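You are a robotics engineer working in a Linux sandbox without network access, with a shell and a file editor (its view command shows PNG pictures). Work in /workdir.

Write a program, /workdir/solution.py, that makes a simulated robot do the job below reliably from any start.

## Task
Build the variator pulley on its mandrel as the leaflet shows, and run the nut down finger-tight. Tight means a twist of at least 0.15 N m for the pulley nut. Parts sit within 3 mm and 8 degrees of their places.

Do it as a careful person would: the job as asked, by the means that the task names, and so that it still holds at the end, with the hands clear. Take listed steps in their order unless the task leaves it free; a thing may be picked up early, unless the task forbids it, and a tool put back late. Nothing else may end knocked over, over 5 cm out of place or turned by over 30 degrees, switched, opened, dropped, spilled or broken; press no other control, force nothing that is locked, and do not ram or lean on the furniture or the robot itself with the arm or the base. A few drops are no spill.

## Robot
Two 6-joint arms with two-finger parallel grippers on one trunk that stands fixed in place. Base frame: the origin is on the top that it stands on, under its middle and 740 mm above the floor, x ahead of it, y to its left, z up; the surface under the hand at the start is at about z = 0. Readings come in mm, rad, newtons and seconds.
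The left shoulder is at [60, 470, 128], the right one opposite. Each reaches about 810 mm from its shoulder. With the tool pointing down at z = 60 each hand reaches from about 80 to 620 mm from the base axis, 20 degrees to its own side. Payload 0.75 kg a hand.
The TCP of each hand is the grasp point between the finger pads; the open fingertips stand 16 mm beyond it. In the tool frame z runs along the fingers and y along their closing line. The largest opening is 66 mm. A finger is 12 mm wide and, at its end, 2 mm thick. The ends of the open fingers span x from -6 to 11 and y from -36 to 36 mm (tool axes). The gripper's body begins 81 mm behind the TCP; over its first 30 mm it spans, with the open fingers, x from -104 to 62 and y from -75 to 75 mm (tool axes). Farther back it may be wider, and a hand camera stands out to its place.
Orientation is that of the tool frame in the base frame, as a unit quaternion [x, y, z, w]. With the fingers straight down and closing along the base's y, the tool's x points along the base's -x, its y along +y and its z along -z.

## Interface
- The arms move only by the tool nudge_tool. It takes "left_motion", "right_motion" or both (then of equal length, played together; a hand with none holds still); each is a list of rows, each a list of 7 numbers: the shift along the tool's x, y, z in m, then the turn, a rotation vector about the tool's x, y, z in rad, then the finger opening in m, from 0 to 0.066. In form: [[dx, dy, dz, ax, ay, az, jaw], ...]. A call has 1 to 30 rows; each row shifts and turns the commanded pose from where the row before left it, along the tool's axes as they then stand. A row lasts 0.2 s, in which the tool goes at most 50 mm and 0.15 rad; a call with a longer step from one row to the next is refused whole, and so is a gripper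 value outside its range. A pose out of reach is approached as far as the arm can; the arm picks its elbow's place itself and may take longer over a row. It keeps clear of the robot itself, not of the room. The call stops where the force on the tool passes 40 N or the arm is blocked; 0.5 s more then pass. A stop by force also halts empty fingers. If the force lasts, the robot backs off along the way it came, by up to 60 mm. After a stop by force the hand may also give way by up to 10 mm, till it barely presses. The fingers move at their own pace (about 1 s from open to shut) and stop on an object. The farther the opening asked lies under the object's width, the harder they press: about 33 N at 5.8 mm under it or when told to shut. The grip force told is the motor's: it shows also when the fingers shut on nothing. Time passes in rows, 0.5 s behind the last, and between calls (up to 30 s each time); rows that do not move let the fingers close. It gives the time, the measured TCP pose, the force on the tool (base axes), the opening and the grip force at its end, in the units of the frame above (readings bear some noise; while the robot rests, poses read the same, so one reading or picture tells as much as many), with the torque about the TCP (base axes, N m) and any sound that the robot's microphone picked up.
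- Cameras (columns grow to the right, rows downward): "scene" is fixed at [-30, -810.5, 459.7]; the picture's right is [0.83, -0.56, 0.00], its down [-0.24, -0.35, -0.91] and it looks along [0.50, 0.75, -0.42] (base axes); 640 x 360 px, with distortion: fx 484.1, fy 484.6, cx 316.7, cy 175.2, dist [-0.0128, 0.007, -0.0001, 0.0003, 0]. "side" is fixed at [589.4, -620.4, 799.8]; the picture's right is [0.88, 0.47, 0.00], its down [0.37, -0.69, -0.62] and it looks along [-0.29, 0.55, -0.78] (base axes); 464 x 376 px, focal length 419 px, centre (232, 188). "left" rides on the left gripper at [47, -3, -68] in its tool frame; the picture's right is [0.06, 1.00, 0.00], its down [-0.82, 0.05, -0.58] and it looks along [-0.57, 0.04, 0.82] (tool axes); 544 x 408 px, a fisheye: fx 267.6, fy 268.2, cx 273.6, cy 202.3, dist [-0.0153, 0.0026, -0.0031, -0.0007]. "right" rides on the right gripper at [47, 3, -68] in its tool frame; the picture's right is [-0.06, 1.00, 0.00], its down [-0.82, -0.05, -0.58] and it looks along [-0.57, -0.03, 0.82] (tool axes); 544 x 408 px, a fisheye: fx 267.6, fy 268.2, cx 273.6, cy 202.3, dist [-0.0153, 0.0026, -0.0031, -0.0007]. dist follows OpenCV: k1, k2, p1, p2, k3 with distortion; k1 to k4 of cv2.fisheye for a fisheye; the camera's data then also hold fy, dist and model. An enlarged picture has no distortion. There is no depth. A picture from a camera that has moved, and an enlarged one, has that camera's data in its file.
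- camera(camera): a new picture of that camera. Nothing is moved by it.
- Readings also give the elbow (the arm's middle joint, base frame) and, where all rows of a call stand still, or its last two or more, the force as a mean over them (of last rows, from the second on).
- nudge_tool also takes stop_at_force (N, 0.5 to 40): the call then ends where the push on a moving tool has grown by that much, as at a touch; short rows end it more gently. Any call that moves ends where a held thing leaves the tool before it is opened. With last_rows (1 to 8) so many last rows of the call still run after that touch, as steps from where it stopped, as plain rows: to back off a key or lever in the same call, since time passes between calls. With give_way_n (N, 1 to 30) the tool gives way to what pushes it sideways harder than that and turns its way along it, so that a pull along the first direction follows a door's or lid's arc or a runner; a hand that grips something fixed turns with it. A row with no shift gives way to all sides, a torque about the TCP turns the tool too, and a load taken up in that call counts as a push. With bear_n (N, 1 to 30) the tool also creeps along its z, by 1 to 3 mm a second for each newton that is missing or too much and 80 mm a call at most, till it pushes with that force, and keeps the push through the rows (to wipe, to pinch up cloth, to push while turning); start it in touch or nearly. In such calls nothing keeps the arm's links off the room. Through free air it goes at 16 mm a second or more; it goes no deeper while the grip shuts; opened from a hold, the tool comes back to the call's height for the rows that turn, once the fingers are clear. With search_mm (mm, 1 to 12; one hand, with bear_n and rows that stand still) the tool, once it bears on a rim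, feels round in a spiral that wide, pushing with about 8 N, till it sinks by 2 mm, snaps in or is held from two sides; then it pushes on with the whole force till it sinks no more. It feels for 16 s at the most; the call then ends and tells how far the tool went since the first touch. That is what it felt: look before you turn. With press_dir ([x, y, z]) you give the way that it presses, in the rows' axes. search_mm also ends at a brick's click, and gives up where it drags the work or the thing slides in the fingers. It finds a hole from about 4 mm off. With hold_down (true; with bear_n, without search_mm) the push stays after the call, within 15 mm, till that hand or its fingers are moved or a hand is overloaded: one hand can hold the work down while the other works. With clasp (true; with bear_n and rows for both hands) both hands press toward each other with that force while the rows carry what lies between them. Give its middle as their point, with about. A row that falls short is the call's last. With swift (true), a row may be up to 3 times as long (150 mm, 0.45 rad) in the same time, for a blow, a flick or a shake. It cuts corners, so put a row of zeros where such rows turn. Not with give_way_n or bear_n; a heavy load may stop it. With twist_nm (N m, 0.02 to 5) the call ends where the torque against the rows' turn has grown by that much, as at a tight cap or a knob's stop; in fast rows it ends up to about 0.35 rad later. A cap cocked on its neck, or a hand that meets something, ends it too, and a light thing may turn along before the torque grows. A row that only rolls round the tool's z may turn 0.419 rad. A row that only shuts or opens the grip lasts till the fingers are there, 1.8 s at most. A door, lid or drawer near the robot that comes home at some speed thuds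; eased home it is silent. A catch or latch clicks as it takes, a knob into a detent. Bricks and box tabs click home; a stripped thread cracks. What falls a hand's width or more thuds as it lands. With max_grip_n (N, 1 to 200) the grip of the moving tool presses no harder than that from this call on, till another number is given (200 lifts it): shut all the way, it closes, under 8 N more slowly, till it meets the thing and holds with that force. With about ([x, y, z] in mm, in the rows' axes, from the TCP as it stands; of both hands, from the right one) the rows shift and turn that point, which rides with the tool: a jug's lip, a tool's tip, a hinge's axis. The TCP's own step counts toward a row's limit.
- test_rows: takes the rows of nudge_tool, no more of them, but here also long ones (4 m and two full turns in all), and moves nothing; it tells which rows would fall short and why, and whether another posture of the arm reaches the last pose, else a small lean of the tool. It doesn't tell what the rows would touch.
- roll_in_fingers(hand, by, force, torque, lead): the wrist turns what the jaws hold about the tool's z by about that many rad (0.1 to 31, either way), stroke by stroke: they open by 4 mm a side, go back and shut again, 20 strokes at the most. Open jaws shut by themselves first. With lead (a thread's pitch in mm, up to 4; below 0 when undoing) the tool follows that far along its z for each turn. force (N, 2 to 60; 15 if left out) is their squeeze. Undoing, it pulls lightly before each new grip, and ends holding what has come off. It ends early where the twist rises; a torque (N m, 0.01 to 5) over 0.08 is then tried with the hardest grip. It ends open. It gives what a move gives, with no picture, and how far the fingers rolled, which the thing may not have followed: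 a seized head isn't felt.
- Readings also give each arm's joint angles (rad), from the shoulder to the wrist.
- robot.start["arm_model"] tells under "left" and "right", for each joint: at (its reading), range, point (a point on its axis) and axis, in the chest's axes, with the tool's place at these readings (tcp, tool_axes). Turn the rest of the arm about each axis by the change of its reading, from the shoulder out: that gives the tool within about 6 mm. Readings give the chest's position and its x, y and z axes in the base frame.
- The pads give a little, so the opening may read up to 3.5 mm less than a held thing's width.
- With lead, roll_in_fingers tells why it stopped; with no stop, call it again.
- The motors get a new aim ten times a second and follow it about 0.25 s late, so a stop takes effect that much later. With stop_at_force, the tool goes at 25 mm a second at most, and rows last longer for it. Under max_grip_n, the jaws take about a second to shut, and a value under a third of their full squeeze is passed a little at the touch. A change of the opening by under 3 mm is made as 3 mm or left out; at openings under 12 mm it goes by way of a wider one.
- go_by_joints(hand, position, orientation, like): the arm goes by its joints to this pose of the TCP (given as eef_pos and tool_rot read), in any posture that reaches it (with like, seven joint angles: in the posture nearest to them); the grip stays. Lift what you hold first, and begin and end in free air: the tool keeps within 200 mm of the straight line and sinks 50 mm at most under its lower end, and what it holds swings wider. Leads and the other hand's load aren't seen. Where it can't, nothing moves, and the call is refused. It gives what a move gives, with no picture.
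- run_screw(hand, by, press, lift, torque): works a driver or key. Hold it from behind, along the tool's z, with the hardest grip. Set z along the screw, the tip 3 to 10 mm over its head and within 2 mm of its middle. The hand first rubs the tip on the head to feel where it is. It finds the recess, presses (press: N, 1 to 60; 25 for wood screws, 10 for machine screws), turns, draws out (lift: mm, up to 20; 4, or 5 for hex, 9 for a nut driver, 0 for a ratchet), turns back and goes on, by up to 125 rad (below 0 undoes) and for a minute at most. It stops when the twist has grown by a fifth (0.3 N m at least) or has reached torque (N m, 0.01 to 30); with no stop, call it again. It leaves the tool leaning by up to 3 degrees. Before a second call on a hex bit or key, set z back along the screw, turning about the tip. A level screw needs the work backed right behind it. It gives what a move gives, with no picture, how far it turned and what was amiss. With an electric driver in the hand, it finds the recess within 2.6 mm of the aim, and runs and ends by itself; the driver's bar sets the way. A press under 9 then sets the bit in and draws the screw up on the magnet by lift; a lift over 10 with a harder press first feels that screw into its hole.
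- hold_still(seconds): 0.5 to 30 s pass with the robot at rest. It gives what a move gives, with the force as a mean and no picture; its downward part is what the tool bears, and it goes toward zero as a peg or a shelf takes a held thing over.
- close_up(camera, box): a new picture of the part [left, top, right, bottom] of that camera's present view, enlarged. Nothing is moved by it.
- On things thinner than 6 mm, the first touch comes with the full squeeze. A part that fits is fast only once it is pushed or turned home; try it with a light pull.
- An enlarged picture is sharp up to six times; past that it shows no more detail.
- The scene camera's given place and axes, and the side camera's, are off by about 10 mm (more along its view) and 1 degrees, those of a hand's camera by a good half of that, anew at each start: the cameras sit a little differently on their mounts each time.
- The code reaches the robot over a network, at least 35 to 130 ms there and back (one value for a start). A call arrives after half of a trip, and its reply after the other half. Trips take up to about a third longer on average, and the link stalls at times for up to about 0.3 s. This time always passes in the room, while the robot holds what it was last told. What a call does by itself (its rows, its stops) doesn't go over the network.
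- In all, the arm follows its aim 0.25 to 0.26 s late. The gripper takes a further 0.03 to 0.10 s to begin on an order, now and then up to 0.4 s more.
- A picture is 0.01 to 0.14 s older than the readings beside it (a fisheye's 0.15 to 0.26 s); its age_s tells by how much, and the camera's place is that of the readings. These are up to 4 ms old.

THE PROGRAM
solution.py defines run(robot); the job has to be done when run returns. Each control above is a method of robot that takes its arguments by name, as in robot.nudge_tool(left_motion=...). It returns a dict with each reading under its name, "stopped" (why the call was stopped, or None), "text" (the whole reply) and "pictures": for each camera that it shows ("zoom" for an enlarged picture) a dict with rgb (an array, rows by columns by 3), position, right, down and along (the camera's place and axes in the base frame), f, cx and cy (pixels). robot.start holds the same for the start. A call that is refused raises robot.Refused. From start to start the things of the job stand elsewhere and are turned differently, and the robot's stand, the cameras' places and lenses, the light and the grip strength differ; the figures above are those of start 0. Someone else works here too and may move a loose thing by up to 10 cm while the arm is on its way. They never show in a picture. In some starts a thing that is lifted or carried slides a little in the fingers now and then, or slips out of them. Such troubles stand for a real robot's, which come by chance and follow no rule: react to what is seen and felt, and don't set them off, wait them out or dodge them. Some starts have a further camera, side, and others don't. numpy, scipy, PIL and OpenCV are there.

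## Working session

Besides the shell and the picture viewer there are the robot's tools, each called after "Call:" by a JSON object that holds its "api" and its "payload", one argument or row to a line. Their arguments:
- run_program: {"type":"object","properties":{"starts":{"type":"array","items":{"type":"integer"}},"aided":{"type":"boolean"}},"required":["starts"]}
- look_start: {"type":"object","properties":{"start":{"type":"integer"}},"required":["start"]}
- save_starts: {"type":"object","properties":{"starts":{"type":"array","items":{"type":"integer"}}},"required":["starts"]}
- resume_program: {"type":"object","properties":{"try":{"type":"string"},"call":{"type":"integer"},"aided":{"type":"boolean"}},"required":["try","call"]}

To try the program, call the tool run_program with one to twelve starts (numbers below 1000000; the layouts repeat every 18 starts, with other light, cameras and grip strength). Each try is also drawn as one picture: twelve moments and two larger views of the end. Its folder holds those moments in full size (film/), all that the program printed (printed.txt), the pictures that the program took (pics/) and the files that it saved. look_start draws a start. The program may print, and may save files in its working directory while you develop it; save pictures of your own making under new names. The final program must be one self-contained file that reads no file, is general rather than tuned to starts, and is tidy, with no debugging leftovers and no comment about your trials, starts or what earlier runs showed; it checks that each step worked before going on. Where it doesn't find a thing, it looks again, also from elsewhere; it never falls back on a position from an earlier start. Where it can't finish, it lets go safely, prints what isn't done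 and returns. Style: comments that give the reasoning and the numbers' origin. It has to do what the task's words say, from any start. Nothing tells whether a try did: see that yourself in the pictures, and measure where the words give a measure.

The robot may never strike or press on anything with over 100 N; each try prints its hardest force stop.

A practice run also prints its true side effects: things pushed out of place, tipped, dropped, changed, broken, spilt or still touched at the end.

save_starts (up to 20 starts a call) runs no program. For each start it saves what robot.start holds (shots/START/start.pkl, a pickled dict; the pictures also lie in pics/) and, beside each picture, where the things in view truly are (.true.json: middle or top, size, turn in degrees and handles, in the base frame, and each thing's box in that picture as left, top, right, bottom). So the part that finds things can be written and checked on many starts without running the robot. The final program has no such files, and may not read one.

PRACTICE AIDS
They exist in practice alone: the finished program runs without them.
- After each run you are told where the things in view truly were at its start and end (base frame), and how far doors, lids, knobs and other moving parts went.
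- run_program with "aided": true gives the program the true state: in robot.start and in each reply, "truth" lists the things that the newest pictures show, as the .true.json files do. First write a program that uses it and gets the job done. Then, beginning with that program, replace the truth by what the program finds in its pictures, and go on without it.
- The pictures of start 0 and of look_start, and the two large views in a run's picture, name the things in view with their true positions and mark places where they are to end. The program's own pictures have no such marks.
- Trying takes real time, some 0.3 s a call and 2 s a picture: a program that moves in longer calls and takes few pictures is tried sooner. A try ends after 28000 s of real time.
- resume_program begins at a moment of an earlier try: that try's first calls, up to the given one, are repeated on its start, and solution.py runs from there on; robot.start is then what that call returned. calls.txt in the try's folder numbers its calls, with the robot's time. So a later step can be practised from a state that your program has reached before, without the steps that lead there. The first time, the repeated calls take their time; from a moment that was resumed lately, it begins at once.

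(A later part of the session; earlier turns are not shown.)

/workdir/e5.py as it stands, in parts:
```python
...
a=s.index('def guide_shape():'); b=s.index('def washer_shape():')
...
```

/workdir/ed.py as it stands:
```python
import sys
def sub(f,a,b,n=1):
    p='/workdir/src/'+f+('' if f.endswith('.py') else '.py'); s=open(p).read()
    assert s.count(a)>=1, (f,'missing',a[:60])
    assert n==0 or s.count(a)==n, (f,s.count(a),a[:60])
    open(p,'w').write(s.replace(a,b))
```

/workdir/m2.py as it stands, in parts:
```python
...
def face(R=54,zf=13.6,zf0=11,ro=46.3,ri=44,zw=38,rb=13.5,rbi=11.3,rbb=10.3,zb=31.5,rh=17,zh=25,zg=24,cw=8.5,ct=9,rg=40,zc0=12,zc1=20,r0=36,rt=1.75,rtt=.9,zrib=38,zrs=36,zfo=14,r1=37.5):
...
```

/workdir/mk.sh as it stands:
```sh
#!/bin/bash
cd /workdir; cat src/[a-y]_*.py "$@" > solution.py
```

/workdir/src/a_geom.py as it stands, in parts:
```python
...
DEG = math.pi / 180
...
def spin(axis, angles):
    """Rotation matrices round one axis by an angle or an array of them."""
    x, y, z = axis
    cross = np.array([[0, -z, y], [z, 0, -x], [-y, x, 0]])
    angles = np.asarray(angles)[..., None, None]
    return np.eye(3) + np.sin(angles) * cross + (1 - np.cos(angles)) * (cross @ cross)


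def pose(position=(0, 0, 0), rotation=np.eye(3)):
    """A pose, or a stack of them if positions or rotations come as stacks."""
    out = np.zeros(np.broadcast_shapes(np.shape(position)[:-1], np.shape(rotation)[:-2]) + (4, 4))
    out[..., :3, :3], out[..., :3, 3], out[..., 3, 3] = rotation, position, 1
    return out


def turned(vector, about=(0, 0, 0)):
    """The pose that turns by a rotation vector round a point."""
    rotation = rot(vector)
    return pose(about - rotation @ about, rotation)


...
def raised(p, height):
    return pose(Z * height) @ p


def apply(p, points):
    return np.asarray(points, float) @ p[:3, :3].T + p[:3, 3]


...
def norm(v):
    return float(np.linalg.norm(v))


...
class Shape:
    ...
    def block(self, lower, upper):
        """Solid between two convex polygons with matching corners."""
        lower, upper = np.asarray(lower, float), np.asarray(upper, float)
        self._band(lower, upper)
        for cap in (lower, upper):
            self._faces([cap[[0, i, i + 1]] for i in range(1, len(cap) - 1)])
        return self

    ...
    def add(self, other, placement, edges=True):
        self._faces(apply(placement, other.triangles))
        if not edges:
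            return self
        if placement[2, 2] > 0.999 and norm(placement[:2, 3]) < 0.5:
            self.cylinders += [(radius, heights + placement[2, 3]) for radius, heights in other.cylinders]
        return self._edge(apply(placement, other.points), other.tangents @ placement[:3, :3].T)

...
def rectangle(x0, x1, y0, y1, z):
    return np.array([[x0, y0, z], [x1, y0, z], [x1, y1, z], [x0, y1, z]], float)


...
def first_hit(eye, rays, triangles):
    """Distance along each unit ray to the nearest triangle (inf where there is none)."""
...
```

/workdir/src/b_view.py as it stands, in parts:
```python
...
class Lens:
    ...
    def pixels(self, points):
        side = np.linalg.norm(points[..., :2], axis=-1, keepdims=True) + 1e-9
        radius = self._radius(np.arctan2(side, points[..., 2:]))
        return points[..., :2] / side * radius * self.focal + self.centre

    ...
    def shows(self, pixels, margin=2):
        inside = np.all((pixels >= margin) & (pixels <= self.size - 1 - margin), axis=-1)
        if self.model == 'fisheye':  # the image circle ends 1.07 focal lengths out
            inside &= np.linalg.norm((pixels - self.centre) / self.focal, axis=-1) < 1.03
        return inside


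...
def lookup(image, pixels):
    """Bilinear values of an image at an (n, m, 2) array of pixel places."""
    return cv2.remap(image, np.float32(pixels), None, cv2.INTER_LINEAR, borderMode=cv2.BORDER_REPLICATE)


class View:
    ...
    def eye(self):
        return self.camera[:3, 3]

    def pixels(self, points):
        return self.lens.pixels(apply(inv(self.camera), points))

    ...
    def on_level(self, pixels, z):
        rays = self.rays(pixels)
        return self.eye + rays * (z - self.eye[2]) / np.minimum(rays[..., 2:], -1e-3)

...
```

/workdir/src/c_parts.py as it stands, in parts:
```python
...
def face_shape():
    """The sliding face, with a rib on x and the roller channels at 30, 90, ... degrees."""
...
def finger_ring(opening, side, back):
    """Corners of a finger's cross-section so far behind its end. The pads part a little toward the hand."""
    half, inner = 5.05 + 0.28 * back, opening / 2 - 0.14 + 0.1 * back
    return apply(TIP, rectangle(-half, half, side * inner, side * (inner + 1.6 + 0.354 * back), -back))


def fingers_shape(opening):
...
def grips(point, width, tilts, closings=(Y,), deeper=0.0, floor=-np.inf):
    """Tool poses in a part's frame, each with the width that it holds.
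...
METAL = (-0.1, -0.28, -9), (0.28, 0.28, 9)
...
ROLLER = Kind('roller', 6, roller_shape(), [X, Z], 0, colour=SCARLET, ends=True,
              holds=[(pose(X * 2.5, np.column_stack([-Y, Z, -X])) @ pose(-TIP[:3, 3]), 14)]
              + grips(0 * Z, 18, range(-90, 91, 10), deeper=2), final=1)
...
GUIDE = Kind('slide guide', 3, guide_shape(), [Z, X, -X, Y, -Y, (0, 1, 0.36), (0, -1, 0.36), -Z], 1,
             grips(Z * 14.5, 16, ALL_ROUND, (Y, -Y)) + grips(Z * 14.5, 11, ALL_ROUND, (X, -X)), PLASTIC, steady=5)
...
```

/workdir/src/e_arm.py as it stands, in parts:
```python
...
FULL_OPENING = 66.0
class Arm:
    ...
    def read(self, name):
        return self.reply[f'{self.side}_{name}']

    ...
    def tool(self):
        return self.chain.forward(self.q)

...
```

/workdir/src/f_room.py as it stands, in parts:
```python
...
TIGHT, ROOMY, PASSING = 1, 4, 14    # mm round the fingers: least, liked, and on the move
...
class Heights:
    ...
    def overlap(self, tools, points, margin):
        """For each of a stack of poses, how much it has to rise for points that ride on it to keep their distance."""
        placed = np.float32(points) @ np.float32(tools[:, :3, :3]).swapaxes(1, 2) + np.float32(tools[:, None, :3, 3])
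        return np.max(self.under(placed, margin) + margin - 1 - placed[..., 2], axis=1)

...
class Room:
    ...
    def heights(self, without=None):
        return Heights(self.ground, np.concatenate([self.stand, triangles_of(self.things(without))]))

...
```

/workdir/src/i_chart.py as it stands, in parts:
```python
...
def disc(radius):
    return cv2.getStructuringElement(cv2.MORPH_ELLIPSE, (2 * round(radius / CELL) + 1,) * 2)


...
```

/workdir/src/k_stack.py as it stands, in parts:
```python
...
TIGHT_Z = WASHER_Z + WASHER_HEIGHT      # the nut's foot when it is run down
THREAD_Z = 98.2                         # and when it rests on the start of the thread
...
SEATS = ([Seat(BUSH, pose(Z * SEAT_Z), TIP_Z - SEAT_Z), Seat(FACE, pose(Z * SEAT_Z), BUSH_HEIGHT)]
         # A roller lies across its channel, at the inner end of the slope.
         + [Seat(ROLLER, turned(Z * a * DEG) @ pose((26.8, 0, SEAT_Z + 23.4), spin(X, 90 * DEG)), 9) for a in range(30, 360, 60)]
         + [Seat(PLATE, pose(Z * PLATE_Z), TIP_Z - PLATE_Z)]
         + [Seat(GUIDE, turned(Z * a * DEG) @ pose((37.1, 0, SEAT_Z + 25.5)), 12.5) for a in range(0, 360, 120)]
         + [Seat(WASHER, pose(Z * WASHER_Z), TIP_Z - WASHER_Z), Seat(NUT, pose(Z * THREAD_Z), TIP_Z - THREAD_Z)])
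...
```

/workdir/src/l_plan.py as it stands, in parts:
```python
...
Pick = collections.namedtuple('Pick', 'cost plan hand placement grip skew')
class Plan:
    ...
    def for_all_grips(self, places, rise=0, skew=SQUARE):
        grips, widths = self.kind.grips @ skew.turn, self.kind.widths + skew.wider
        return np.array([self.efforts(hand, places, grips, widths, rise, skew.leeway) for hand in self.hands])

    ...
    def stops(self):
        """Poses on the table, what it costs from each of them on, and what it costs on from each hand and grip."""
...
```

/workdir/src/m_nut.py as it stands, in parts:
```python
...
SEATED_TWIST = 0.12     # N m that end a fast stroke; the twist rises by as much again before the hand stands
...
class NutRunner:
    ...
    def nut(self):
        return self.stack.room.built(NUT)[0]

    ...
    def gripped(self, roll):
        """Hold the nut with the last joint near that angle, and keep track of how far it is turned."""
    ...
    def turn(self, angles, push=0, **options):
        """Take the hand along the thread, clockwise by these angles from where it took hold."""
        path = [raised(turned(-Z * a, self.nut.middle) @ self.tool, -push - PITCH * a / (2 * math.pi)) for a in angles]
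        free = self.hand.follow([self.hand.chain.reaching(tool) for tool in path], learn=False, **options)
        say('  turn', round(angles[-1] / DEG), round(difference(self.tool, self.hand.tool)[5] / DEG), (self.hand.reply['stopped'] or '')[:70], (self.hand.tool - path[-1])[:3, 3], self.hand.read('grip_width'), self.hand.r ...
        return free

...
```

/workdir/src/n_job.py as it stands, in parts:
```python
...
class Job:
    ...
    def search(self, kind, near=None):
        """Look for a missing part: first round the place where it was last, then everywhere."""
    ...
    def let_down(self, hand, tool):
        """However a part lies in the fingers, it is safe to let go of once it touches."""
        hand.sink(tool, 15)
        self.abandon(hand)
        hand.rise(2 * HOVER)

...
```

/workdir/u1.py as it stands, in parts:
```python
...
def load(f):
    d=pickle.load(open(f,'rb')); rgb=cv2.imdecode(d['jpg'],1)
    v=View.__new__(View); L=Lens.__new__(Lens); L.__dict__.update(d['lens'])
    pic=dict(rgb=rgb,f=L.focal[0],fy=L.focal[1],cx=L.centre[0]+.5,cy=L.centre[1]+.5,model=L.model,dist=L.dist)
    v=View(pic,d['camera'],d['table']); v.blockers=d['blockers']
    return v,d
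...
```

View /workdir/v/m.jpg

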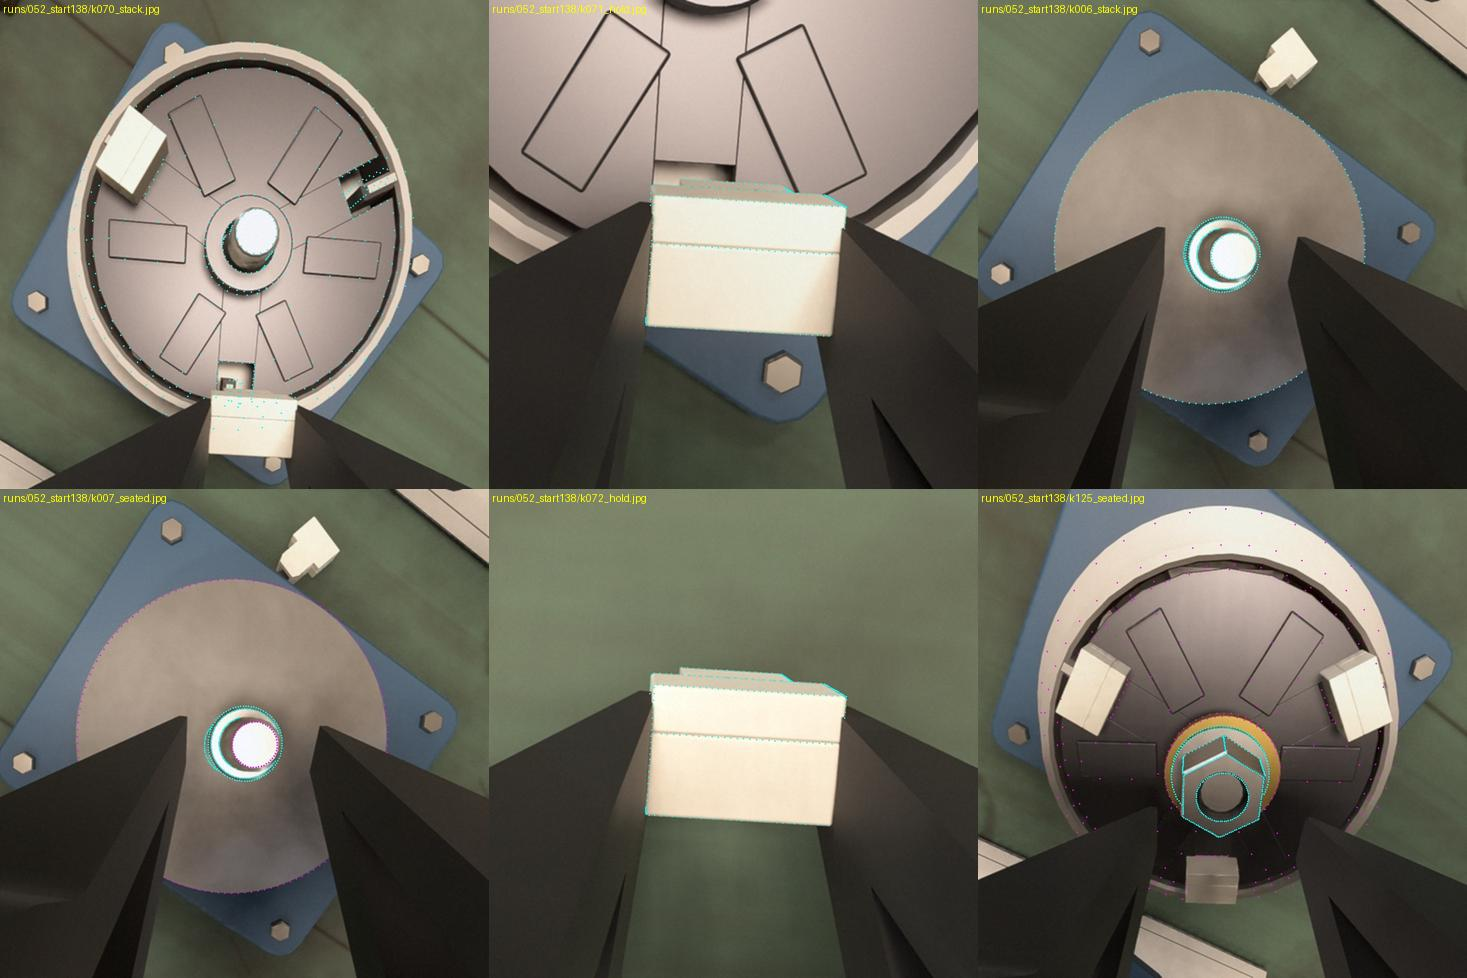

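```bash
cd /workdir && cp -r src old/src_052 && cat > head.txt <<'E'
"""Build the variator pulley on its mandrel as the leaflet shows, and run the nut down finger-tight.

The order is the leaflet's: bush, sliding face, six rollers, ramp plate, three slide guides,
washer, nut.

The arms are soft and their readings are millimetres and degrees off, while the parts fit to
about a millimetre. So every step rests on the hand's own camera, in which the fingers, the
held part and its goal are all measured by fitting the edges of their known shapes:

1. Both hands chart the table, calibrate their joints on the mandrel and identify each part.
2. For each seat a grip is planned that is clear both where the part lies and where it goes;
   if there is none, the part is set down on the way and taken anew.
3. A part is looked at before it is taken, in the fingers, and in its seat. What has moved,
   slid, dropped or stuck is looked for and tried again.
4. The nut is run down in strokes, and tightened till the twist is read and the gap is seen shut.
"""
E
cat > final.py <<'E'
import glob,ast,re,sys
text=open('head.txt').read()+''.join(open(f).read() for f in sorted(glob.glob('src/[a-y]_*.py')))
text=''.join(l for l in text.splitlines(True) if not l.rstrip().endswith('# DBG'))
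out=sys.argv[1]
open(out,'w').write(text)
tree=ast.parse(text)
# unused names
names=[n.id for n in ast.walk(tree) if isinstance(n,ast.Name) and isinstance(n.ctx,ast.Load)]+[n.attr for n in ast.walk(tree) if isinstance(n,ast.Attribute) and isinstance(n.ctx,ast.Load)]
import builtins
top=set()
for n in tree.body:
    if isinstance(n,(ast.Import,ast.ImportFrom)): top|={(a.asname or a.name) for a in n.names}
    elif isinstance(n,(ast.FunctionDef,ast.ClassDef)): top.add(n.name)
    elif isinstance(n,ast.Assign): top|={x.id for t in n.targets for x in ast.walk(t) if isinstance(x,ast.Name)}
print('unused top',[t for t in top if t not in names])
for c in tree.body:
    if isinstance(c,ast.ClassDef):
        print_=[f.name for f in c.body if isinstance(f,ast.FunctionDef) and f.name not in names and not f.name.startswith('__')]
        if print_: print('unused methods',c.name,print_)
print('unused attrs',{n.attr for n in ast.walk(tree) if isinstance(n,ast.Attribute) and isinstance(n.ctx,ast.Store)}-set(names))
for f in ast.walk(tree):
    if isinstance(f,ast.FunctionDef):
        st={n.id for n in ast.walk(f) if isinstance(n,ast.Name) and isinstance(n.ctx,ast.Store)}|{a.arg for a in ast.walk(f) if isinstance(a,ast.arg)}
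        ld={n.id for n in ast.walk(f) if isinstance(n,ast.Name) and isinstance(n.ctx,ast.Load)}
        if st-ld-{'_','self'}: print('unused in',f.name,st-ld-{'_','self'})
import symtable
def walk(t):
    for s in t.get_symbols():
        if s.is_global() and s.is_referenced() and s.get_name() not in top and not hasattr(builtins,s.get_name()): print('UNDEFINED',s.get_name(),t.get_name())
    for c in t.get_children(): walk(c)
walk(symtable.symtable(text,'s','exec'))
L=text.splitlines(); print(len(L),'lines; over 130:',[(i+1,len(l)) for i,l in enumerate(L) if len(l)>130], 'over 120:',sum(len(l)>120 for l in L))
print([l for l in L if re.search(r'open\(|pickle|DBG|say\(|truth',l)])
E
python final.py v/final.py; cat src/d_kin.py src/e_arm.py src/h_calibrate.py
```

```text
unused top ['ndimage']
unused methods View ['on_level']
unused attrs set()
UNDEFINED i top
UNDEFINED lean top
UNDEFINED ways top
UNDEFINED way top
UNDEFINED roll top
UNDEFINED a top
UNDEFINED yaw top
UNDEFINED r top
UNDEFINED z top
2419 lines; over 130: [(581, 131), (1291, 133), (2172, 136)] over 120: 35
[]


# --------------------------------------------------------------------------
# The arm's geometry: a two-link arm on a turntable, with a ball wrist.
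# --------------------------------------------------------------------------

BASE, SHOULDER, ELBOW, FOREARM, WRIST, ROLL = range(6)
MOVING = [0, 1, 3, 4, 5, 6]               # the readings list seven joints; the third is fixed
LEAST_BEND = 0.36   # rad; a straighter elbow's friction reads as a force near the robot's 40 N stop
BASE_LIMIT = 1.338  # rad; turned farther, the robot finds that the arm would meet its body
ELBOW_LIMIT = 595   # in y; a wall runs along the table's left end, an arm's width beyond that
LIMIT_MARGIN = np.array([0.012, 0.1, 0.1, 0.2, 0.1, 0.2])


class Chain:
    """Kinematics of one arm. Angles count the same way for both; the left one's readings are mirrored."""

    def __init__(self, start, side):
        model = start['arm_model'][side]
        points = np.array(model['point'])[MOVING]
        mirror = np.sign(model['axis'][0][2])
        self.signs = np.array([mirror, 1, 1, mirror, 1, mirror])
        self.limits = np.array(model['range'])[MOVING]
        self.limits[BASE] = -BASE_LIMIT, BASE_LIMIT
        self.limits[WRIST, 0] = 0       # a straight wrist can't follow sideways steps
        self.offsets = np.zeros(6)      # true joint angles less their readings
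        self.shoulder = points[SHOULDER] + start['chest position']
        base, shoulder = (np.array(model['at'])[MOVING] * self.signs)[:2]
        self.upper = (spin(Z, base) @ spin(Y, shoulder)).T @ (points[ELBOW] - points[SHOULDER]) * (1, 0, 1)
        self.straight = math.atan2(self.upper[0], self.upper[2])    # the elbow's angle when it is straight
        self.lower = norm(points[WRIST] - points[ELBOW])
        self.hand = norm(model['tcp'] - points[WRIST])

    def links(self, q):
        """The tool's pose, and a point on each joint's axis and that axis."""
        table = spin(Z, q[BASE])
        elbow = self.shoulder + table @ spin(Y, q[SHOULDER]) @ self.upper
        forearm = table @ spin(Y, q[SHOULDER] + q[ELBOW]) @ spin(Z, q[FOREARM])
        wrist = elbow + self.lower * forearm[:, 2]
        tool = forearm @ spin(Y, q[WRIST]) @ spin(Z, q[ROLL])
        return (pose(wrist + self.hand * tool[:, 2], tool),
                np.array([self.shoulder, self.shoulder, elbow, wrist, wrist, wrist]),
                np.array([Z, table[:, 1], table[:, 1], forearm[:, 2], forearm[:, 1], tool[:, 2]]))

    def forward(self, q):
        return self.links(q)[0]

    def jacobian(self, q):
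        tool, points, axes = self.links(q)
        return tool, np.vstack([np.cross(axes, tool[:3, 3] - points).T, axes.T])

    def inverse(self, tools):
        """Joint angles with the elbow up, for a pose or a stack of them; nan where out of reach."""
        x, y, z = np.moveaxis(tools[..., :3, 3] - self.hand * tools[..., :3, 2] - self.shoulder, -1, 0)
        upper = norm(self.upper)
        cosine = (x * x + y * y + z * z - upper ** 2 - self.lower ** 2) / (2 * upper * self.lower)
        base, bend = np.arctan2(y, x), np.arccos(np.where(abs(cosine) <= 1, cosine, np.nan))
        shoulder = (np.arctan2(np.hypot(x, y), z) - self.straight
                    - np.arctan2(self.lower * np.sin(bend), upper + self.lower * np.cos(bend)))
        elbow = bend + self.straight
        m = spin(Y, -shoulder - elbow) @ spin(Z, -base) @ tools[..., :3, :3]
        return np.stack([base, shoulder, elbow, np.arctan2(m[..., 1, 2], m[..., 0, 2]),
                         np.arccos(np.clip(m[..., 2, 2], -1, 1)), np.arctan2(m[..., 2, 1], -m[..., 2, 0])], axis=-1)

    def reaching(self, tool):
        """Joint angles that put the TCP there, leaning the tool outward if the arm is too short otherwise."""
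        upper = norm(self.upper)
        longest = math.sqrt(upper ** 2 + self.lower ** 2 + 2 * upper * self.lower * math.cos(LEAST_BEND))
        out = tool[:3, 3] - self.shoulder
        cosine = (out @ out + self.hand ** 2 - longest ** 2) / (2 * norm(out) * self.hand)
        lean = angle_between(tool[:3, 2], out) - math.acos(np.clip(cosine, -1, 1))
        if lean > 0:
            tool = turned(unit(np.cross(tool[:3, 2], out)) * lean, tool[:3, 3]) @ tool
        return self.inverse(tool)

    def allows(self, q, margins=1):
        read, room = q - self.offsets, margins * LIMIT_MARGIN
        elbow = self.shoulder[1] + self.upper[2] * np.sin(q[..., SHOULDER]) * np.sin(q[..., BASE])
        return (np.all((read > self.limits[:, 0] + room) & (read < self.limits[:, 1] - room), axis=-1)
                & (elbow < ELBOW_LIMIT - 10 * margins))

    def strain(self, tools):
        """How awkward poses are: 0 for an easy one with the fingers straight down, inf if out of reach."""
        q = self.inverse(tools)
        bend = q[..., ELBOW] - self.straight
        lean = np.arccos(np.clip(-tools[..., 2, 2], -1, 1))
        strain = (lean / (30 * DEG)) ** 2 + (np.maximum(0.9 - bend, 0) / 0.3) ** 2 + (q[..., ROLL] / 3) ** 4
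        return np.where(self.allows(q, 2.2) & (bend > LEAST_BEND + 0.08), strain, np.inf)


# --------------------------------------------------------------------------
# Driving an arm whose joints stick. A joint comes to rest at the edge of a
# friction band behind its aim, so the aim is put that far ahead of it.
# --------------------------------------------------------------------------

BAND_MIDDLE = np.array([0, -20.5, -7, 0, -2, 0]) / 1000     # rad, as the joints show it in slow ramps
BAND_HALF = np.array([2.8, 14.5, 7, 1.5, 3, 2.5]) / 1000
BAND_REACH = 500    # mm out to the wrist at which the shoulder has that band; it grows with the weight's lever
STANDS_STILL = np.array([0.4, 0.4, 1, 1.5, 0.8, 2]) / 1000  # smaller steps are not worth asking for
ROW_SHIFT, ROW_TURN = 45.0, 0.147                          # just inside the limits of one row
FULL_OPENING = 66.0


class Arm:
    def __init__(self, robot, side):
        self.robot, self.side, self.chain = robot, side, Chain(robot.start, side)
        self.trim = np.zeros(6)         # what the friction model has been missing lately
        self.edge = np.array([1.0, -1, 1, 1, 1, 1])
        self.take(robot.start)
        self.opening = FULL_OPENING
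        self.resynchronise()

    def read(self, name):
        return self.reply[f'{self.side}_{name}']

    def take(self, reply):
        self.reply = reply
        self.stated = pose(self.read('eef_pos'), Rotation.from_quat(self.read('tool_rot')).as_matrix())
        # The angles read to about 0.4 mrad and the position to 0.1 mm; together they are finer.
        angles = np.array(self.read('joint angles'))[MOVING] * self.chain.signs
        tool, jacobian = self.chain.jacobian(angles)
        lever = jacobian[:3] / 0.1
        self.angles = angles + np.linalg.solve(lever.T @ lever + np.eye(6) / 0.0004 ** 2,
                                               lever.T @ (self.stated[:3, 3] - tool[:3, 3]) / 0.1)

    @property
    def q(self):
        return self.angles + self.chain.offsets

    @property
    def tool(self):
        return self.chain.forward(self.q)

    def resynchronise(self):
        """Rows are steps from a commanded pose that is never told, so command a known one."""
        self.command, self.aim = self.stated, self.angles
        with contextlib.suppress(self.robot.Refused):
            self.take(self.robot.go_by_joints(hand=self.side, position=self.read('eef_pos'),
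                                              orientation=self.read('tool_rot'), like=self.read('joint angles')))

    def send(self, aims, **options):
        """Command these joint angles one after another. Tells whether the arm was left to do so."""
        rows = []
        for aim in aims:
            step = difference(self.chain.forward(aim), self.command)
            count = max(1, math.ceil(norm(step[:3]) / ROW_SHIFT), math.ceil(norm(step[3:]) / ROW_TURN))
            for between in np.linspace(self.aim, aim, count + 1)[1:]:
                command = self.chain.forward(between)
                row, self.command = inv(self.command) @ command, command
                rows.append(np.r_[row[:3, 3] / 1000, rotvec(row), self.opening / 1000].tolist())
            self.aim = aim
        for first in range(0, len(rows), 30):
            self.take(self.robot.nudge_tool(**{f'{self.side}_motion': rows[first:first + 30]}, **options))
            if self.reply['stopped']:
                self.command, self.aim = self.stated, self.angles
                return False
            if any('out of reach' in key for key in self.reply):
                say('  REACH', self.aim, [(key, value) for key, value in self.reply.items() if 'out of reach' in key])  # DBG
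                self.resynchronise()
                return False
        return True

    def follow(self, path, rest=0, learn=True, start=None, **options):
        """Take the true joint angles along a path, then stand still for so many rows."""
        aims, aim, anchor = [], self.aim, self.q if start is None else start
        asked = np.zeros(6, bool)
        for q in path:
            moves = np.abs(q - anchor) > STANDS_STILL
            self.edge = np.where(moves, np.sign(q - anchor), self.edge)
            anchor, asked = np.where(moves, q, anchor), asked | moves
            lead = BAND_MIDDLE + self.edge * BAND_HALF
            lead[SHOULDER] *= norm((self.chain.links(q)[1][WRIST] - self.chain.shoulder)[:2]) / BAND_REACH
            aim = np.where(moves, q - self.chain.offsets + lead + self.trim, aim)
            aim[BASE] = np.clip(aim[BASE], *self.chain.limits[BASE])
            aims.append(aim)
        before, aim_before = self.angles, self.aim  # DBG
        done = self.send(aims + [aim] * rest, **options)
        ARMLOG.append((self.side, before, aim_before, np.array(aims), np.array(path) - self.chain.offsets, self.angles, done, learn, rest, self.read('contact_force'), getattr(self, 'load', None) and self.load.kind.name, self.edge, self.trim))  # DBG
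        if done and learn:
            self.trim = np.clip(self.trim + 0.6 * asked * (anchor - self.q), -0.03, 0.03)
        return done


# --------------------------------------------------------------------------
# The joints read a few degrees off. Pictures of the mandrel from several
# postures tell by how much, and at the same time where the mandrel stands.
# --------------------------------------------------------------------------

OFFSET_SPREAD = np.array([1.0, 0.6, 0.6, 2.5, 2.5, 2.5]) * DEG
MOUNT_SPREAD = np.array([0.7, 0.7, 0.7, 0.3 * DEG, 0.3 * DEG, 0.3 * DEG])     # left after find_fingers
SIGHTING_SPREAD = np.array([0.6, 0.6, 0.6, 0.2 * DEG, 0.2 * DEG, 0.2 * DEG])


class Calibration:
    def __init__(self, hands, mandrel):
        self.hands, self.mandrel = hands, mandrel
        self.mounts = [hand.mount for hand in hands]
        self.sightings = []      # (hand's number, its joint readings, the mandrel's middle in its camera)

    def solve(self):
        def misfits(x):
            joints, mounts = x[3:].reshape(2, -1, 6)
            middle = upright((x[0], x[1], self.mandrel.kind.middle[2]), x[2])
            seen = [difference(self.hands[i].chain.forward(angles + joints[i])
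                               @ displaced(self.mounts[i], mounts[i]) @ there, middle) / SIGHTING_SPREAD
                    for i, angles, there in self.sightings]
            return np.r_[np.ravel(seen), np.ravel(joints / OFFSET_SPREAD), np.ravel(mounts / MOUNT_SPREAD)]

        start = np.r_[self.mandrel.pose[:2, 3], heading(self.mandrel.pose[:, 0]), np.zeros(24)]
        x = least_squares(misfits, start, loss='soft_l1', x_scale='jac').x
        self.mandrel.pose = upright((x[0], x[1], 0), x[2])
        for hand, mount, joints, step in zip(self.hands, self.mounts, *x[3:].reshape(2, -1, 6)):
            hand.chain.offsets, hand.mount = joints, displaced(mount, step)
        return misfits(x)

    def sight(self, hand, first):
        mandrel = self.mandrel
        view = hand.look(mandrel.middle - Z * 20, 140 if first else 95)
        depth = unit(mandrel.middle - view.eye)
        guesses = [pose(depth * d) @ mandrel.pose @ turned(Z * yaw * DEG)
                   for d in ((-24, -16, -8, 0, 8, 16, 24) if first else (-8, 0, 8)) for yaw in (-6, -3, 0, 3, 6)]
        fit = best_fits(view, MANDREL, guesses, [40, 40, 40, 4, 4, 4], 65 if first else 25)[0]
        fit = fit_edges([Sight(view, MANDREL.shape)], fit.pose, [30, 30, 30, 4, 4, 4])
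        say('sight', hand.side, round(fit.match, 2), difference(fit.pose, mandrel.pose) / [1, 1, 1, DEG, DEG, DEG])  # DBG
        if fit.match < 0.6:
            return False
        self.sightings.append((self.hands.index(hand), hand.angles,
                               inv(view.camera) @ fit.pose @ pose(mandrel.kind.middle)))
        self.solve()
        return True

    def run(self, hand, wanted=5):
        """Look from postures that are easy and unlike each other."""
        tried, good = [], 0
        while good < wanted and len(tried) < 3 * wanted:
            tools, strain, _ = hand.viewpoints(self.mandrel.middle - Z * 20, 225 if good else 270, self.mandrel)
            for earlier in tried:
                alike = np.sum(tools[:, :3, :3] * earlier, axis=(1, 2))
                strain = strain + 3 * np.exp(2 * (alike - 3))
            tried.append(tools[strain.argmin(), :3, :3])
            with contextlib.suppress(Setback):
                hand.travel(tools[strain.argmin()])
                good += self.sight(hand, first=not good)
        return good >= 3
```

```bash
cd /workdir && cat > e8.py <<'E'
from ed import sub
sub('a_geom','from scipy import ndimage\n','')
sub('b_view','''    def on_level(self, pixels, z):
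        rays = self.rays(pixels)
        return self.eye + rays * (z - self.eye[2]) / np.minimum(rays[..., 2:], -1e-3)

''','')
E
python e8.py; python final.py v/final.py | grep -v UNDEF; awk 'length>120 {print FNR": "$0}' v/final.py
```

```text
unused top []
unused attrs set()
2414 lines; over 130: [(576, 131), (1286, 133), (2167, 136)] over 120: 35
[]
323:         """How pale (short of green), how warm and how bright places are. Against the table, the light's cast drops out."""
333:         seen = (own < first_hit(self.eye, rays, np.concatenate([hiding, self.blockers]))) & self.lens.shows(grid).ravel()
576:     shape.box((back, -leg, 2), (seam, leg, neck)).block(rectangle(-4.4, seam, -3.85, 3.85, 0), rectangle(back, seam, -leg, leg, 2))
585:                       [(back, leg, neck), (back, leg, 2), (-4.4, 3.85, 0), (-4.4, 0, 0)], [(back, leg, 2), (back, 0, 2)],
687:     def __init__(self, name, count, shape, rests, order, holds=(), colour=METAL, ends=False, steady=None, final=None, spare=8):
724: FACE = Kind('sliding face', 1, face_shape(), [Z], 3, grips(Z * 24.5, 28, range(-24, 25, 6), ROUND_HUB, floor=24.2), spare=5)
735:            grips(Z * 6.5, 19, (0, -8, 8, -16, 16, -30, 30, -45, 45), floor=4.5) + grips(Z * 8, 21.9, range(-60, 61, 10), (X,))
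1005:             self.maps[margin] = cv2.dilate(square, cv2.getStructuringElement(cv2.MORPH_CROSS, (3, 3)), iterations=corner)
1026:         """The bar's ends stand out under a washer that lies on it. They count as higher, so that they aren't gripped."""
1062:     firm = fit_edges([Sight(view, kind.shape)], expected, [0.6, 0.6, 0.6, 1.5, 1.5, 1.5], tips, reaches=(12, 8, 5, 3, 2))
1077:         self.load = self.hold = self.grip = None       # the part in the fingers, its pose in the tool, the grip's number
1286:         hiding = np.concatenate([fingers_shape(self.read('grip_width')).triangles, apply(self.hold, self.load.kind.shape.triangles)])
1297:         free = np.maximum(heights.hand_overlap(tools, FULL_OPENING, 2 * PASSING), heights.overlap(tools, line, ROOMY)) <= 0
1402:             outline = view.pixels(apply(tool, np.vstack([finger_ring(FULL_OPENING, side, b) for b in range(0, 71, 10)])))
1406:         seen = view.lens.shows(pixels) & (self.steepness > 0.5) & (lookup(cv2.dilate(fingers, np.ones((15, 15))), pixels) == 0)
1426:             mask = cv2.morphologyEx(cv2.morphologyEx(np.uint8(mask & free), cv2.MORPH_CLOSE, disc(2)), cv2.MORPH_OPEN, disc(2))
1439:     colours = np.array([np.where(cv2.dilate(chart.covered(hiding), disc(6)), UNSEEN, chart.colours) for chart in charts])
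1583:                      and all(norm(blob.place - other.place) > 0.4 * min(blob.size, other.size) + 4 for other in dismissed)]
1632:                 sure = fit.match > 0.7 or any(other.kind is kind and norm(other.middle - part.middle) < 5 for other in seen)
1703:          + [Seat(ROLLER, turned(Z * a * DEG) @ pose((26.8, 0, SEAT_Z + 23.4), spin(X, 90 * DEG)), 9) for a in range(30, 360, 60)]
1729:         return [seat for seat in SEATS if kind in (None, seat.kind) and all(part.seat is not seat for part in self.room.parts)]
1759:         """Fit a part against the rest, from where it should be or from such steps off it. The pose is told in the frame."""
1764:                              reaches=(2.5 * scale, 1.7 * scale, scale, 3, 2)) for step in steps), key=lambda fit: fit.match)
1790:         fit = max((fit_edges([Sight(view, FACE.shape, hiding)], face.pose @ turned(Z * a * DEG), [0.3, 0.3, 0.3, 0.1, 0.1, 2],
1791:                              pose(face.middle), reaches=(6, 4, 3, 2)) for a in range(-8, 9, 2)), key=lambda fit: fit.support)
1814:         on_post = [] if kind in (ROLLER, GUIDE) else apply(self.frame, Z * np.arange(foot, foot + seat.entry + 4, 8)[:, None])
1843: # Where the rim's lowest point may go: behind the part and beside it. Off its middle the rim is higher, so those come last.
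1917:         cost = self.for_all_grips(self.part.pose[None], skew=skew)[:, 0] + (self.stops[2] if indirect else self.direct)[:, None]
1920:         return Pick(cost.min() + skew.cost, self, self.hands[hand], self.part.pose @ self.kind.symmetries[same], grip, skew)
2057:         """One fast stroke; at half the speed when the nut is about to seat. A push of 3 mm, some 5 N, starts the thread."""
2060:             if self.turn(np.linspace(0, stroke, 31)[1:], 3 * (self.gap > THREAD_Z - TIGHT_Z - 1.5), twist_nm=SEATED_TWIST):
2121:                 raise GivenUp(f'the {seat.kind.name} could not be built in' if seat else 'the nut could not be tightened')
2167:                         self.let_down(hand, raised(hand.tool, self.room.heights(hand.load).overlap(hand.tool[None], corners, TIGHT)[0]))
2368:                 # A guide is only moved toward its rib, which stops it over the notch; sideways it would drag the plate round.
2413:         print(f'Not done: {reason}. Still to do:', *(f'{n} x {name},' for name, n in left.items()), 'tightening the nut.')
```

```bash
cd /workdir && cp v/final.py v/final_before.py && cat > e9.py <<'E'
import glob
files={f:open(f).read() for f in sorted(glob.glob('src/[a-y]_*.py'))}
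def rep(a,b):
    hits=[f for f,s in files.items() if a in s]
    assert len(hits)==1 and files[hits[0]].count(a)==1,(a,hits)
    files[hits[0]]=files[hits[0]].replace(a,b)
def brk(before,after,indent):
    """break the line between two pieces that stand one space apart"""
    rep(before+' '+after, before+'\n'+' '*indent+after)
rep('"""How pale (short of green), how warm and how bright places are. Against the table, the light\'s cast drops out."""',
    '"""How pale (short of green), warm and bright places are. Against the table, the light\'s cast drops out."""')
rep("seen = (own < first_hit(self.eye, rays, np.concatenate([hiding, self.blockers]))) & self.lens.shows(grid).ravel()",
    "seen = ((own < first_hit(self.eye, rays, np.concatenate([hiding, self.blockers])))\n                & self.lens.shows(grid).ravel())")
rep("(seam, leg, neck)).block(rectangle(-4.4,","(seam, leg, neck))\n    shape.block(rectangle(-4.4,")
brk("(-4.4, 0, 0)],","[(back, leg, 2), (back, 0, 2)],",22)
brk("holds=(), colour=METAL,","ends=False, steady=None",17)
brk("face_shape(), [Z], 3,","grips(Z * 24.5",12)
brk("-45, 45), floor=4.5)","+ grips(Z * 8",11)
brk("cv2.getStructuringElement(cv2.MORPH_CROSS, (3, 3)),","iterations=corner)",43)
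rep("The bar's ends stand out under a washer that lies on it. They count as higher, so that they aren't gripped.","The bar's ends stand out under a washer that lies on it. They count as higher, so as not to be gripped.")
brk("[0.6, 0.6, 0.6, 1.5, 1.5, 1.5], tips,","reaches=(12",21)
rep("self.grip = None       # the part in the fingers, its pose in the tool, the grip's number","self.grip = None    # the part in the fingers, its pose in the tool, the grip's number")
brk("fingers_shape(self.read('grip_width')).triangles,","apply(self.hold, self.load.kind.shape",33)
brk("FULL_OPENING, 2 * PASSING),","heights.overlap(tools, line",26)
rep("outline = view.pixels(apply(tool, np.vstack([finger_ring(FULL_OPENING, side, b) for b in range(0, 71, 10)])))",
    "rings = np.vstack([finger_ring(FULL_OPENING, side, back) for back in range(0, 71, 10)])\n            outline = view.pixels(apply(tool, rings))")
rep("seen = view.lens.shows(pixels) & (self.steepness > 0.5) & (lookup(cv2.dilate(fingers, np.ones((15, 15))), pixels) == 0)",
    "seen = (view.lens.shows(pixels) & (self.steepness > 0.5)\n                & (lookup(cv2.dilate(fingers, np.ones((15, 15))), pixels) == 0))")
rep("mask = cv2.morphologyEx(cv2.morphologyEx(np.uint8(mask & free), cv2.MORPH_CLOSE, disc(2)), cv2.MORPH_OPEN, disc(2))",
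    "mask = cv2.morphologyEx(np.uint8(mask & free), cv2.MORPH_CLOSE, disc(2))\n            mask = cv2.morphologyEx(mask, cv2.MORPH_OPEN, disc(2))")
brk("UNSEEN, chart.colours)","for chart in charts])",24)
brk("0.4 * min(blob.size, other.size) + 4","for other in dismissed)]",29)
brk("norm(other.middle - part.middle) < 5","for other in seen)",46)
brk("spin(X, 90 * DEG)), 9)","for a in range(30, 360, 60)]",12)
brk("return [seat for seat in SEATS","if kind in (None, seat.kind)",16)
rep("Fit a part against the rest, from where it should be or from such steps off it. The pose is told in the frame.","Fit a part against the rest, from where it should be or such steps off it. The pose is told in the frame.")
brk("scale, 3, 2)) for step in steps),","key=lambda fit: fit.match)",18)
rep("""face.pose @ turned(Z * a * DEG), [0.3, 0.3, 0.3, 0.1, 0.1, 2],
                             pose(face.middle), reaches=(6, 4, 3, 2)) for a in range(-8, 9, 2)), key=""","""face.pose @ turned(Z * a * DEG),
                             [0.3, 0.3, 0.3, 0.1, 0.1, 2], pose(face.middle), reaches=(6, 4, 3, 2))
                   for a in range(-8, 9, 2)), key=""")
rep("on_post = [] if kind in (ROLLER, GUIDE) else apply(self.frame, Z * np.arange(foot, foot + seat.entry + 4, 8)[:, None])",
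    "levels = np.arange(foot, foot + seat.entry + 4, 8)\n        on_post = [] if kind in (ROLLER, GUIDE) else apply(self.frame, Z * levels[:, None])")
rep("# Where the rim's lowest point may go: behind the part and beside it. Off its middle the rim is higher, so those come last.",
    "# Where the rim's lowest point may go: behind the part and beside it.\n# Off its middle the rim is higher, so those places come last.")
rep("cost = self.for_all_grips(self.part.pose[None], skew=skew)[:, 0] + (self.stops[2] if indirect else self.direct)[:, None]",
    "cost = (self.for_all_grips(self.part.pose[None], skew=skew)[:, 0]\n                + (self.stops[2] if indirect else self.direct)[:, None])")
brk("return Pick(cost.min() + skew.cost, self, self.hands[hand],","self.part.pose @",20)
rep('"""One fast stroke; at half the speed when the nut is about to seat. A push of 3 mm, some 5 N, starts the thread."""','"""One fast stroke; at half the speed when the nut is about to seat."""')
rep("            if self.turn(np.linspace(0, stroke, 31)[1:], 3 * (self.gap > THREAD_Z - TIGHT_Z - 1.5), twist_nm=SEATED_TWIST):",
    "            push = 3 * (self.gap > THREAD_Z - TIGHT_Z - 1.5)        # 3 mm, some 5 N, start the thread\n            if self.turn(np.linspace(0, stroke, 31)[1:], push, twist_nm=SEATED_TWIST):")
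brk("could not be built in' if seat","else 'the nut",30)
rep("self.let_down(hand, raised(hand.tool, self.room.heights(hand.load).overlap(hand.tool[None], corners, TIGHT)[0]))",
    "rise = self.room.heights(hand.load).overlap(hand.tool[None], corners, TIGHT)[0]\n                        self.let_down(hand, raised(hand.tool, rise))")
rep("# A guide is only moved toward its rib, which stops it over the notch; sideways it would drag the plate round.",
    "# A guide is only moved toward its rib, which stops it over the notch;\n                # sideways it would drag the plate round.")
brk("for name, n in left.items()),","'tightening the nut.')",14)
for f,s in files.items(): open(f,'w').write(s)
E
python e9.py && python final.py v/final.py | grep -v UNDEF; awk 'length>120 {print FNR": "$0}' v/final.py; python - <<'E'
import ast,difflib
a,b=(ast.unparse(ast.parse(open(f).read())).splitlines() for f in ('v/final_before.py','v/final.py'))
print('\n'.join(l[:170] for l in difflib.unified_diff(a,b,n=0,lineterm='') if not l.startswith('@@')))
E
./mk.sh x1.py
```

```text
unused top []
unused attrs set()
2443 lines; over 130: [] over 120: 0
[]
--- 
+++ 
-        """How pale (short of green), how warm and how bright places are. Against the table, the light's cast drops out."""
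+        """How pale (short of green), warm and bright places are. Against the table, the light's cast drops out."""
-    shape.box((back, -leg, 2), (seam, leg, neck)).block(rectangle(-4.4, seam, -3.85, 3.85, 0), rectangle(back, seam, -leg, leg, 2))
+    shape.box((back, -leg, 2), (seam, leg, neck))
+    shape.block(rectangle(-4.4, seam, -3.85, 3.85, 0), rectangle(back, seam, -leg, leg, 2))
-        """The bar's ends stand out under a washer that lies on it. They count as higher, so that they aren't gripped."""
+        """The bar's ends stand out under a washer that lies on it. They count as higher, so as not to be gripped."""
-            outline = view.pixels(apply(tool, np.vstack([finger_ring(FULL_OPENING, side, b) for b in range(0, 71, 10)])))
+            rings = np.vstack([finger_ring(FULL_OPENING, side, back) for back in range(0, 71, 10)])
+            outline = view.pixels(apply(tool, rings))
-            mask = cv2.morphologyEx(cv2.morphologyEx(np.uint8(mask & free), cv2.MORPH_CLOSE, disc(2)), cv2.MORPH_OPEN, disc(2))
+            mask = cv2.morphologyEx(np.uint8(mask & free), cv2.MORPH_CLOSE, disc(2))
+            mask = cv2.morphologyEx(mask, cv2.MORPH_OPEN, disc(2))
-        """Fit a part against the rest, from where it should be or from such steps off it. The pose is told in the frame."""
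+        """Fit a part against the rest, from where it should be or such steps off it. The pose is told in the frame."""
-        on_post = [] if kind in (ROLLER, GUIDE) else apply(self.frame, Z * np.arange(foot, foot + seat.entry + 4, 8)[:, None])
+        levels = np.arange(foot, foot + seat.entry + 4, 8)
+        on_post = [] if kind in (ROLLER, GUIDE) else apply(self.frame, Z * levels[:, None])
-        """One fast stroke; at half the speed when the nut is about to seat. A push of 3 mm, some 5 N, starts the thread."""
+        """One fast stroke; at half the speed when the nut is about to seat."""
-            if self.turn(np.linspace(0, stroke, 31)[1:], 3 * (self.gap > THREAD_Z - TIGHT_Z - 1.5), twist_nm=SEATED_TWIST):
+            push = 3 * (self.gap > THREAD_Z - TIGHT_Z - 1.5)
+            if self.turn(np.linspace(0, stroke, 31)[1:], push, twist_nm=SEATED_TWIST):
-                        self.let_down(hand, raised(hand.tool, self.room.heights(hand.load).overlap(hand.tool[None], corners, TIGHT)[0]))
+                        rise = self.room.heights(hand.load).overlap(hand.tool[None], corners, TIGHT)[0]
+                        self.let_down(hand, raised(hand.tool, rise))
```

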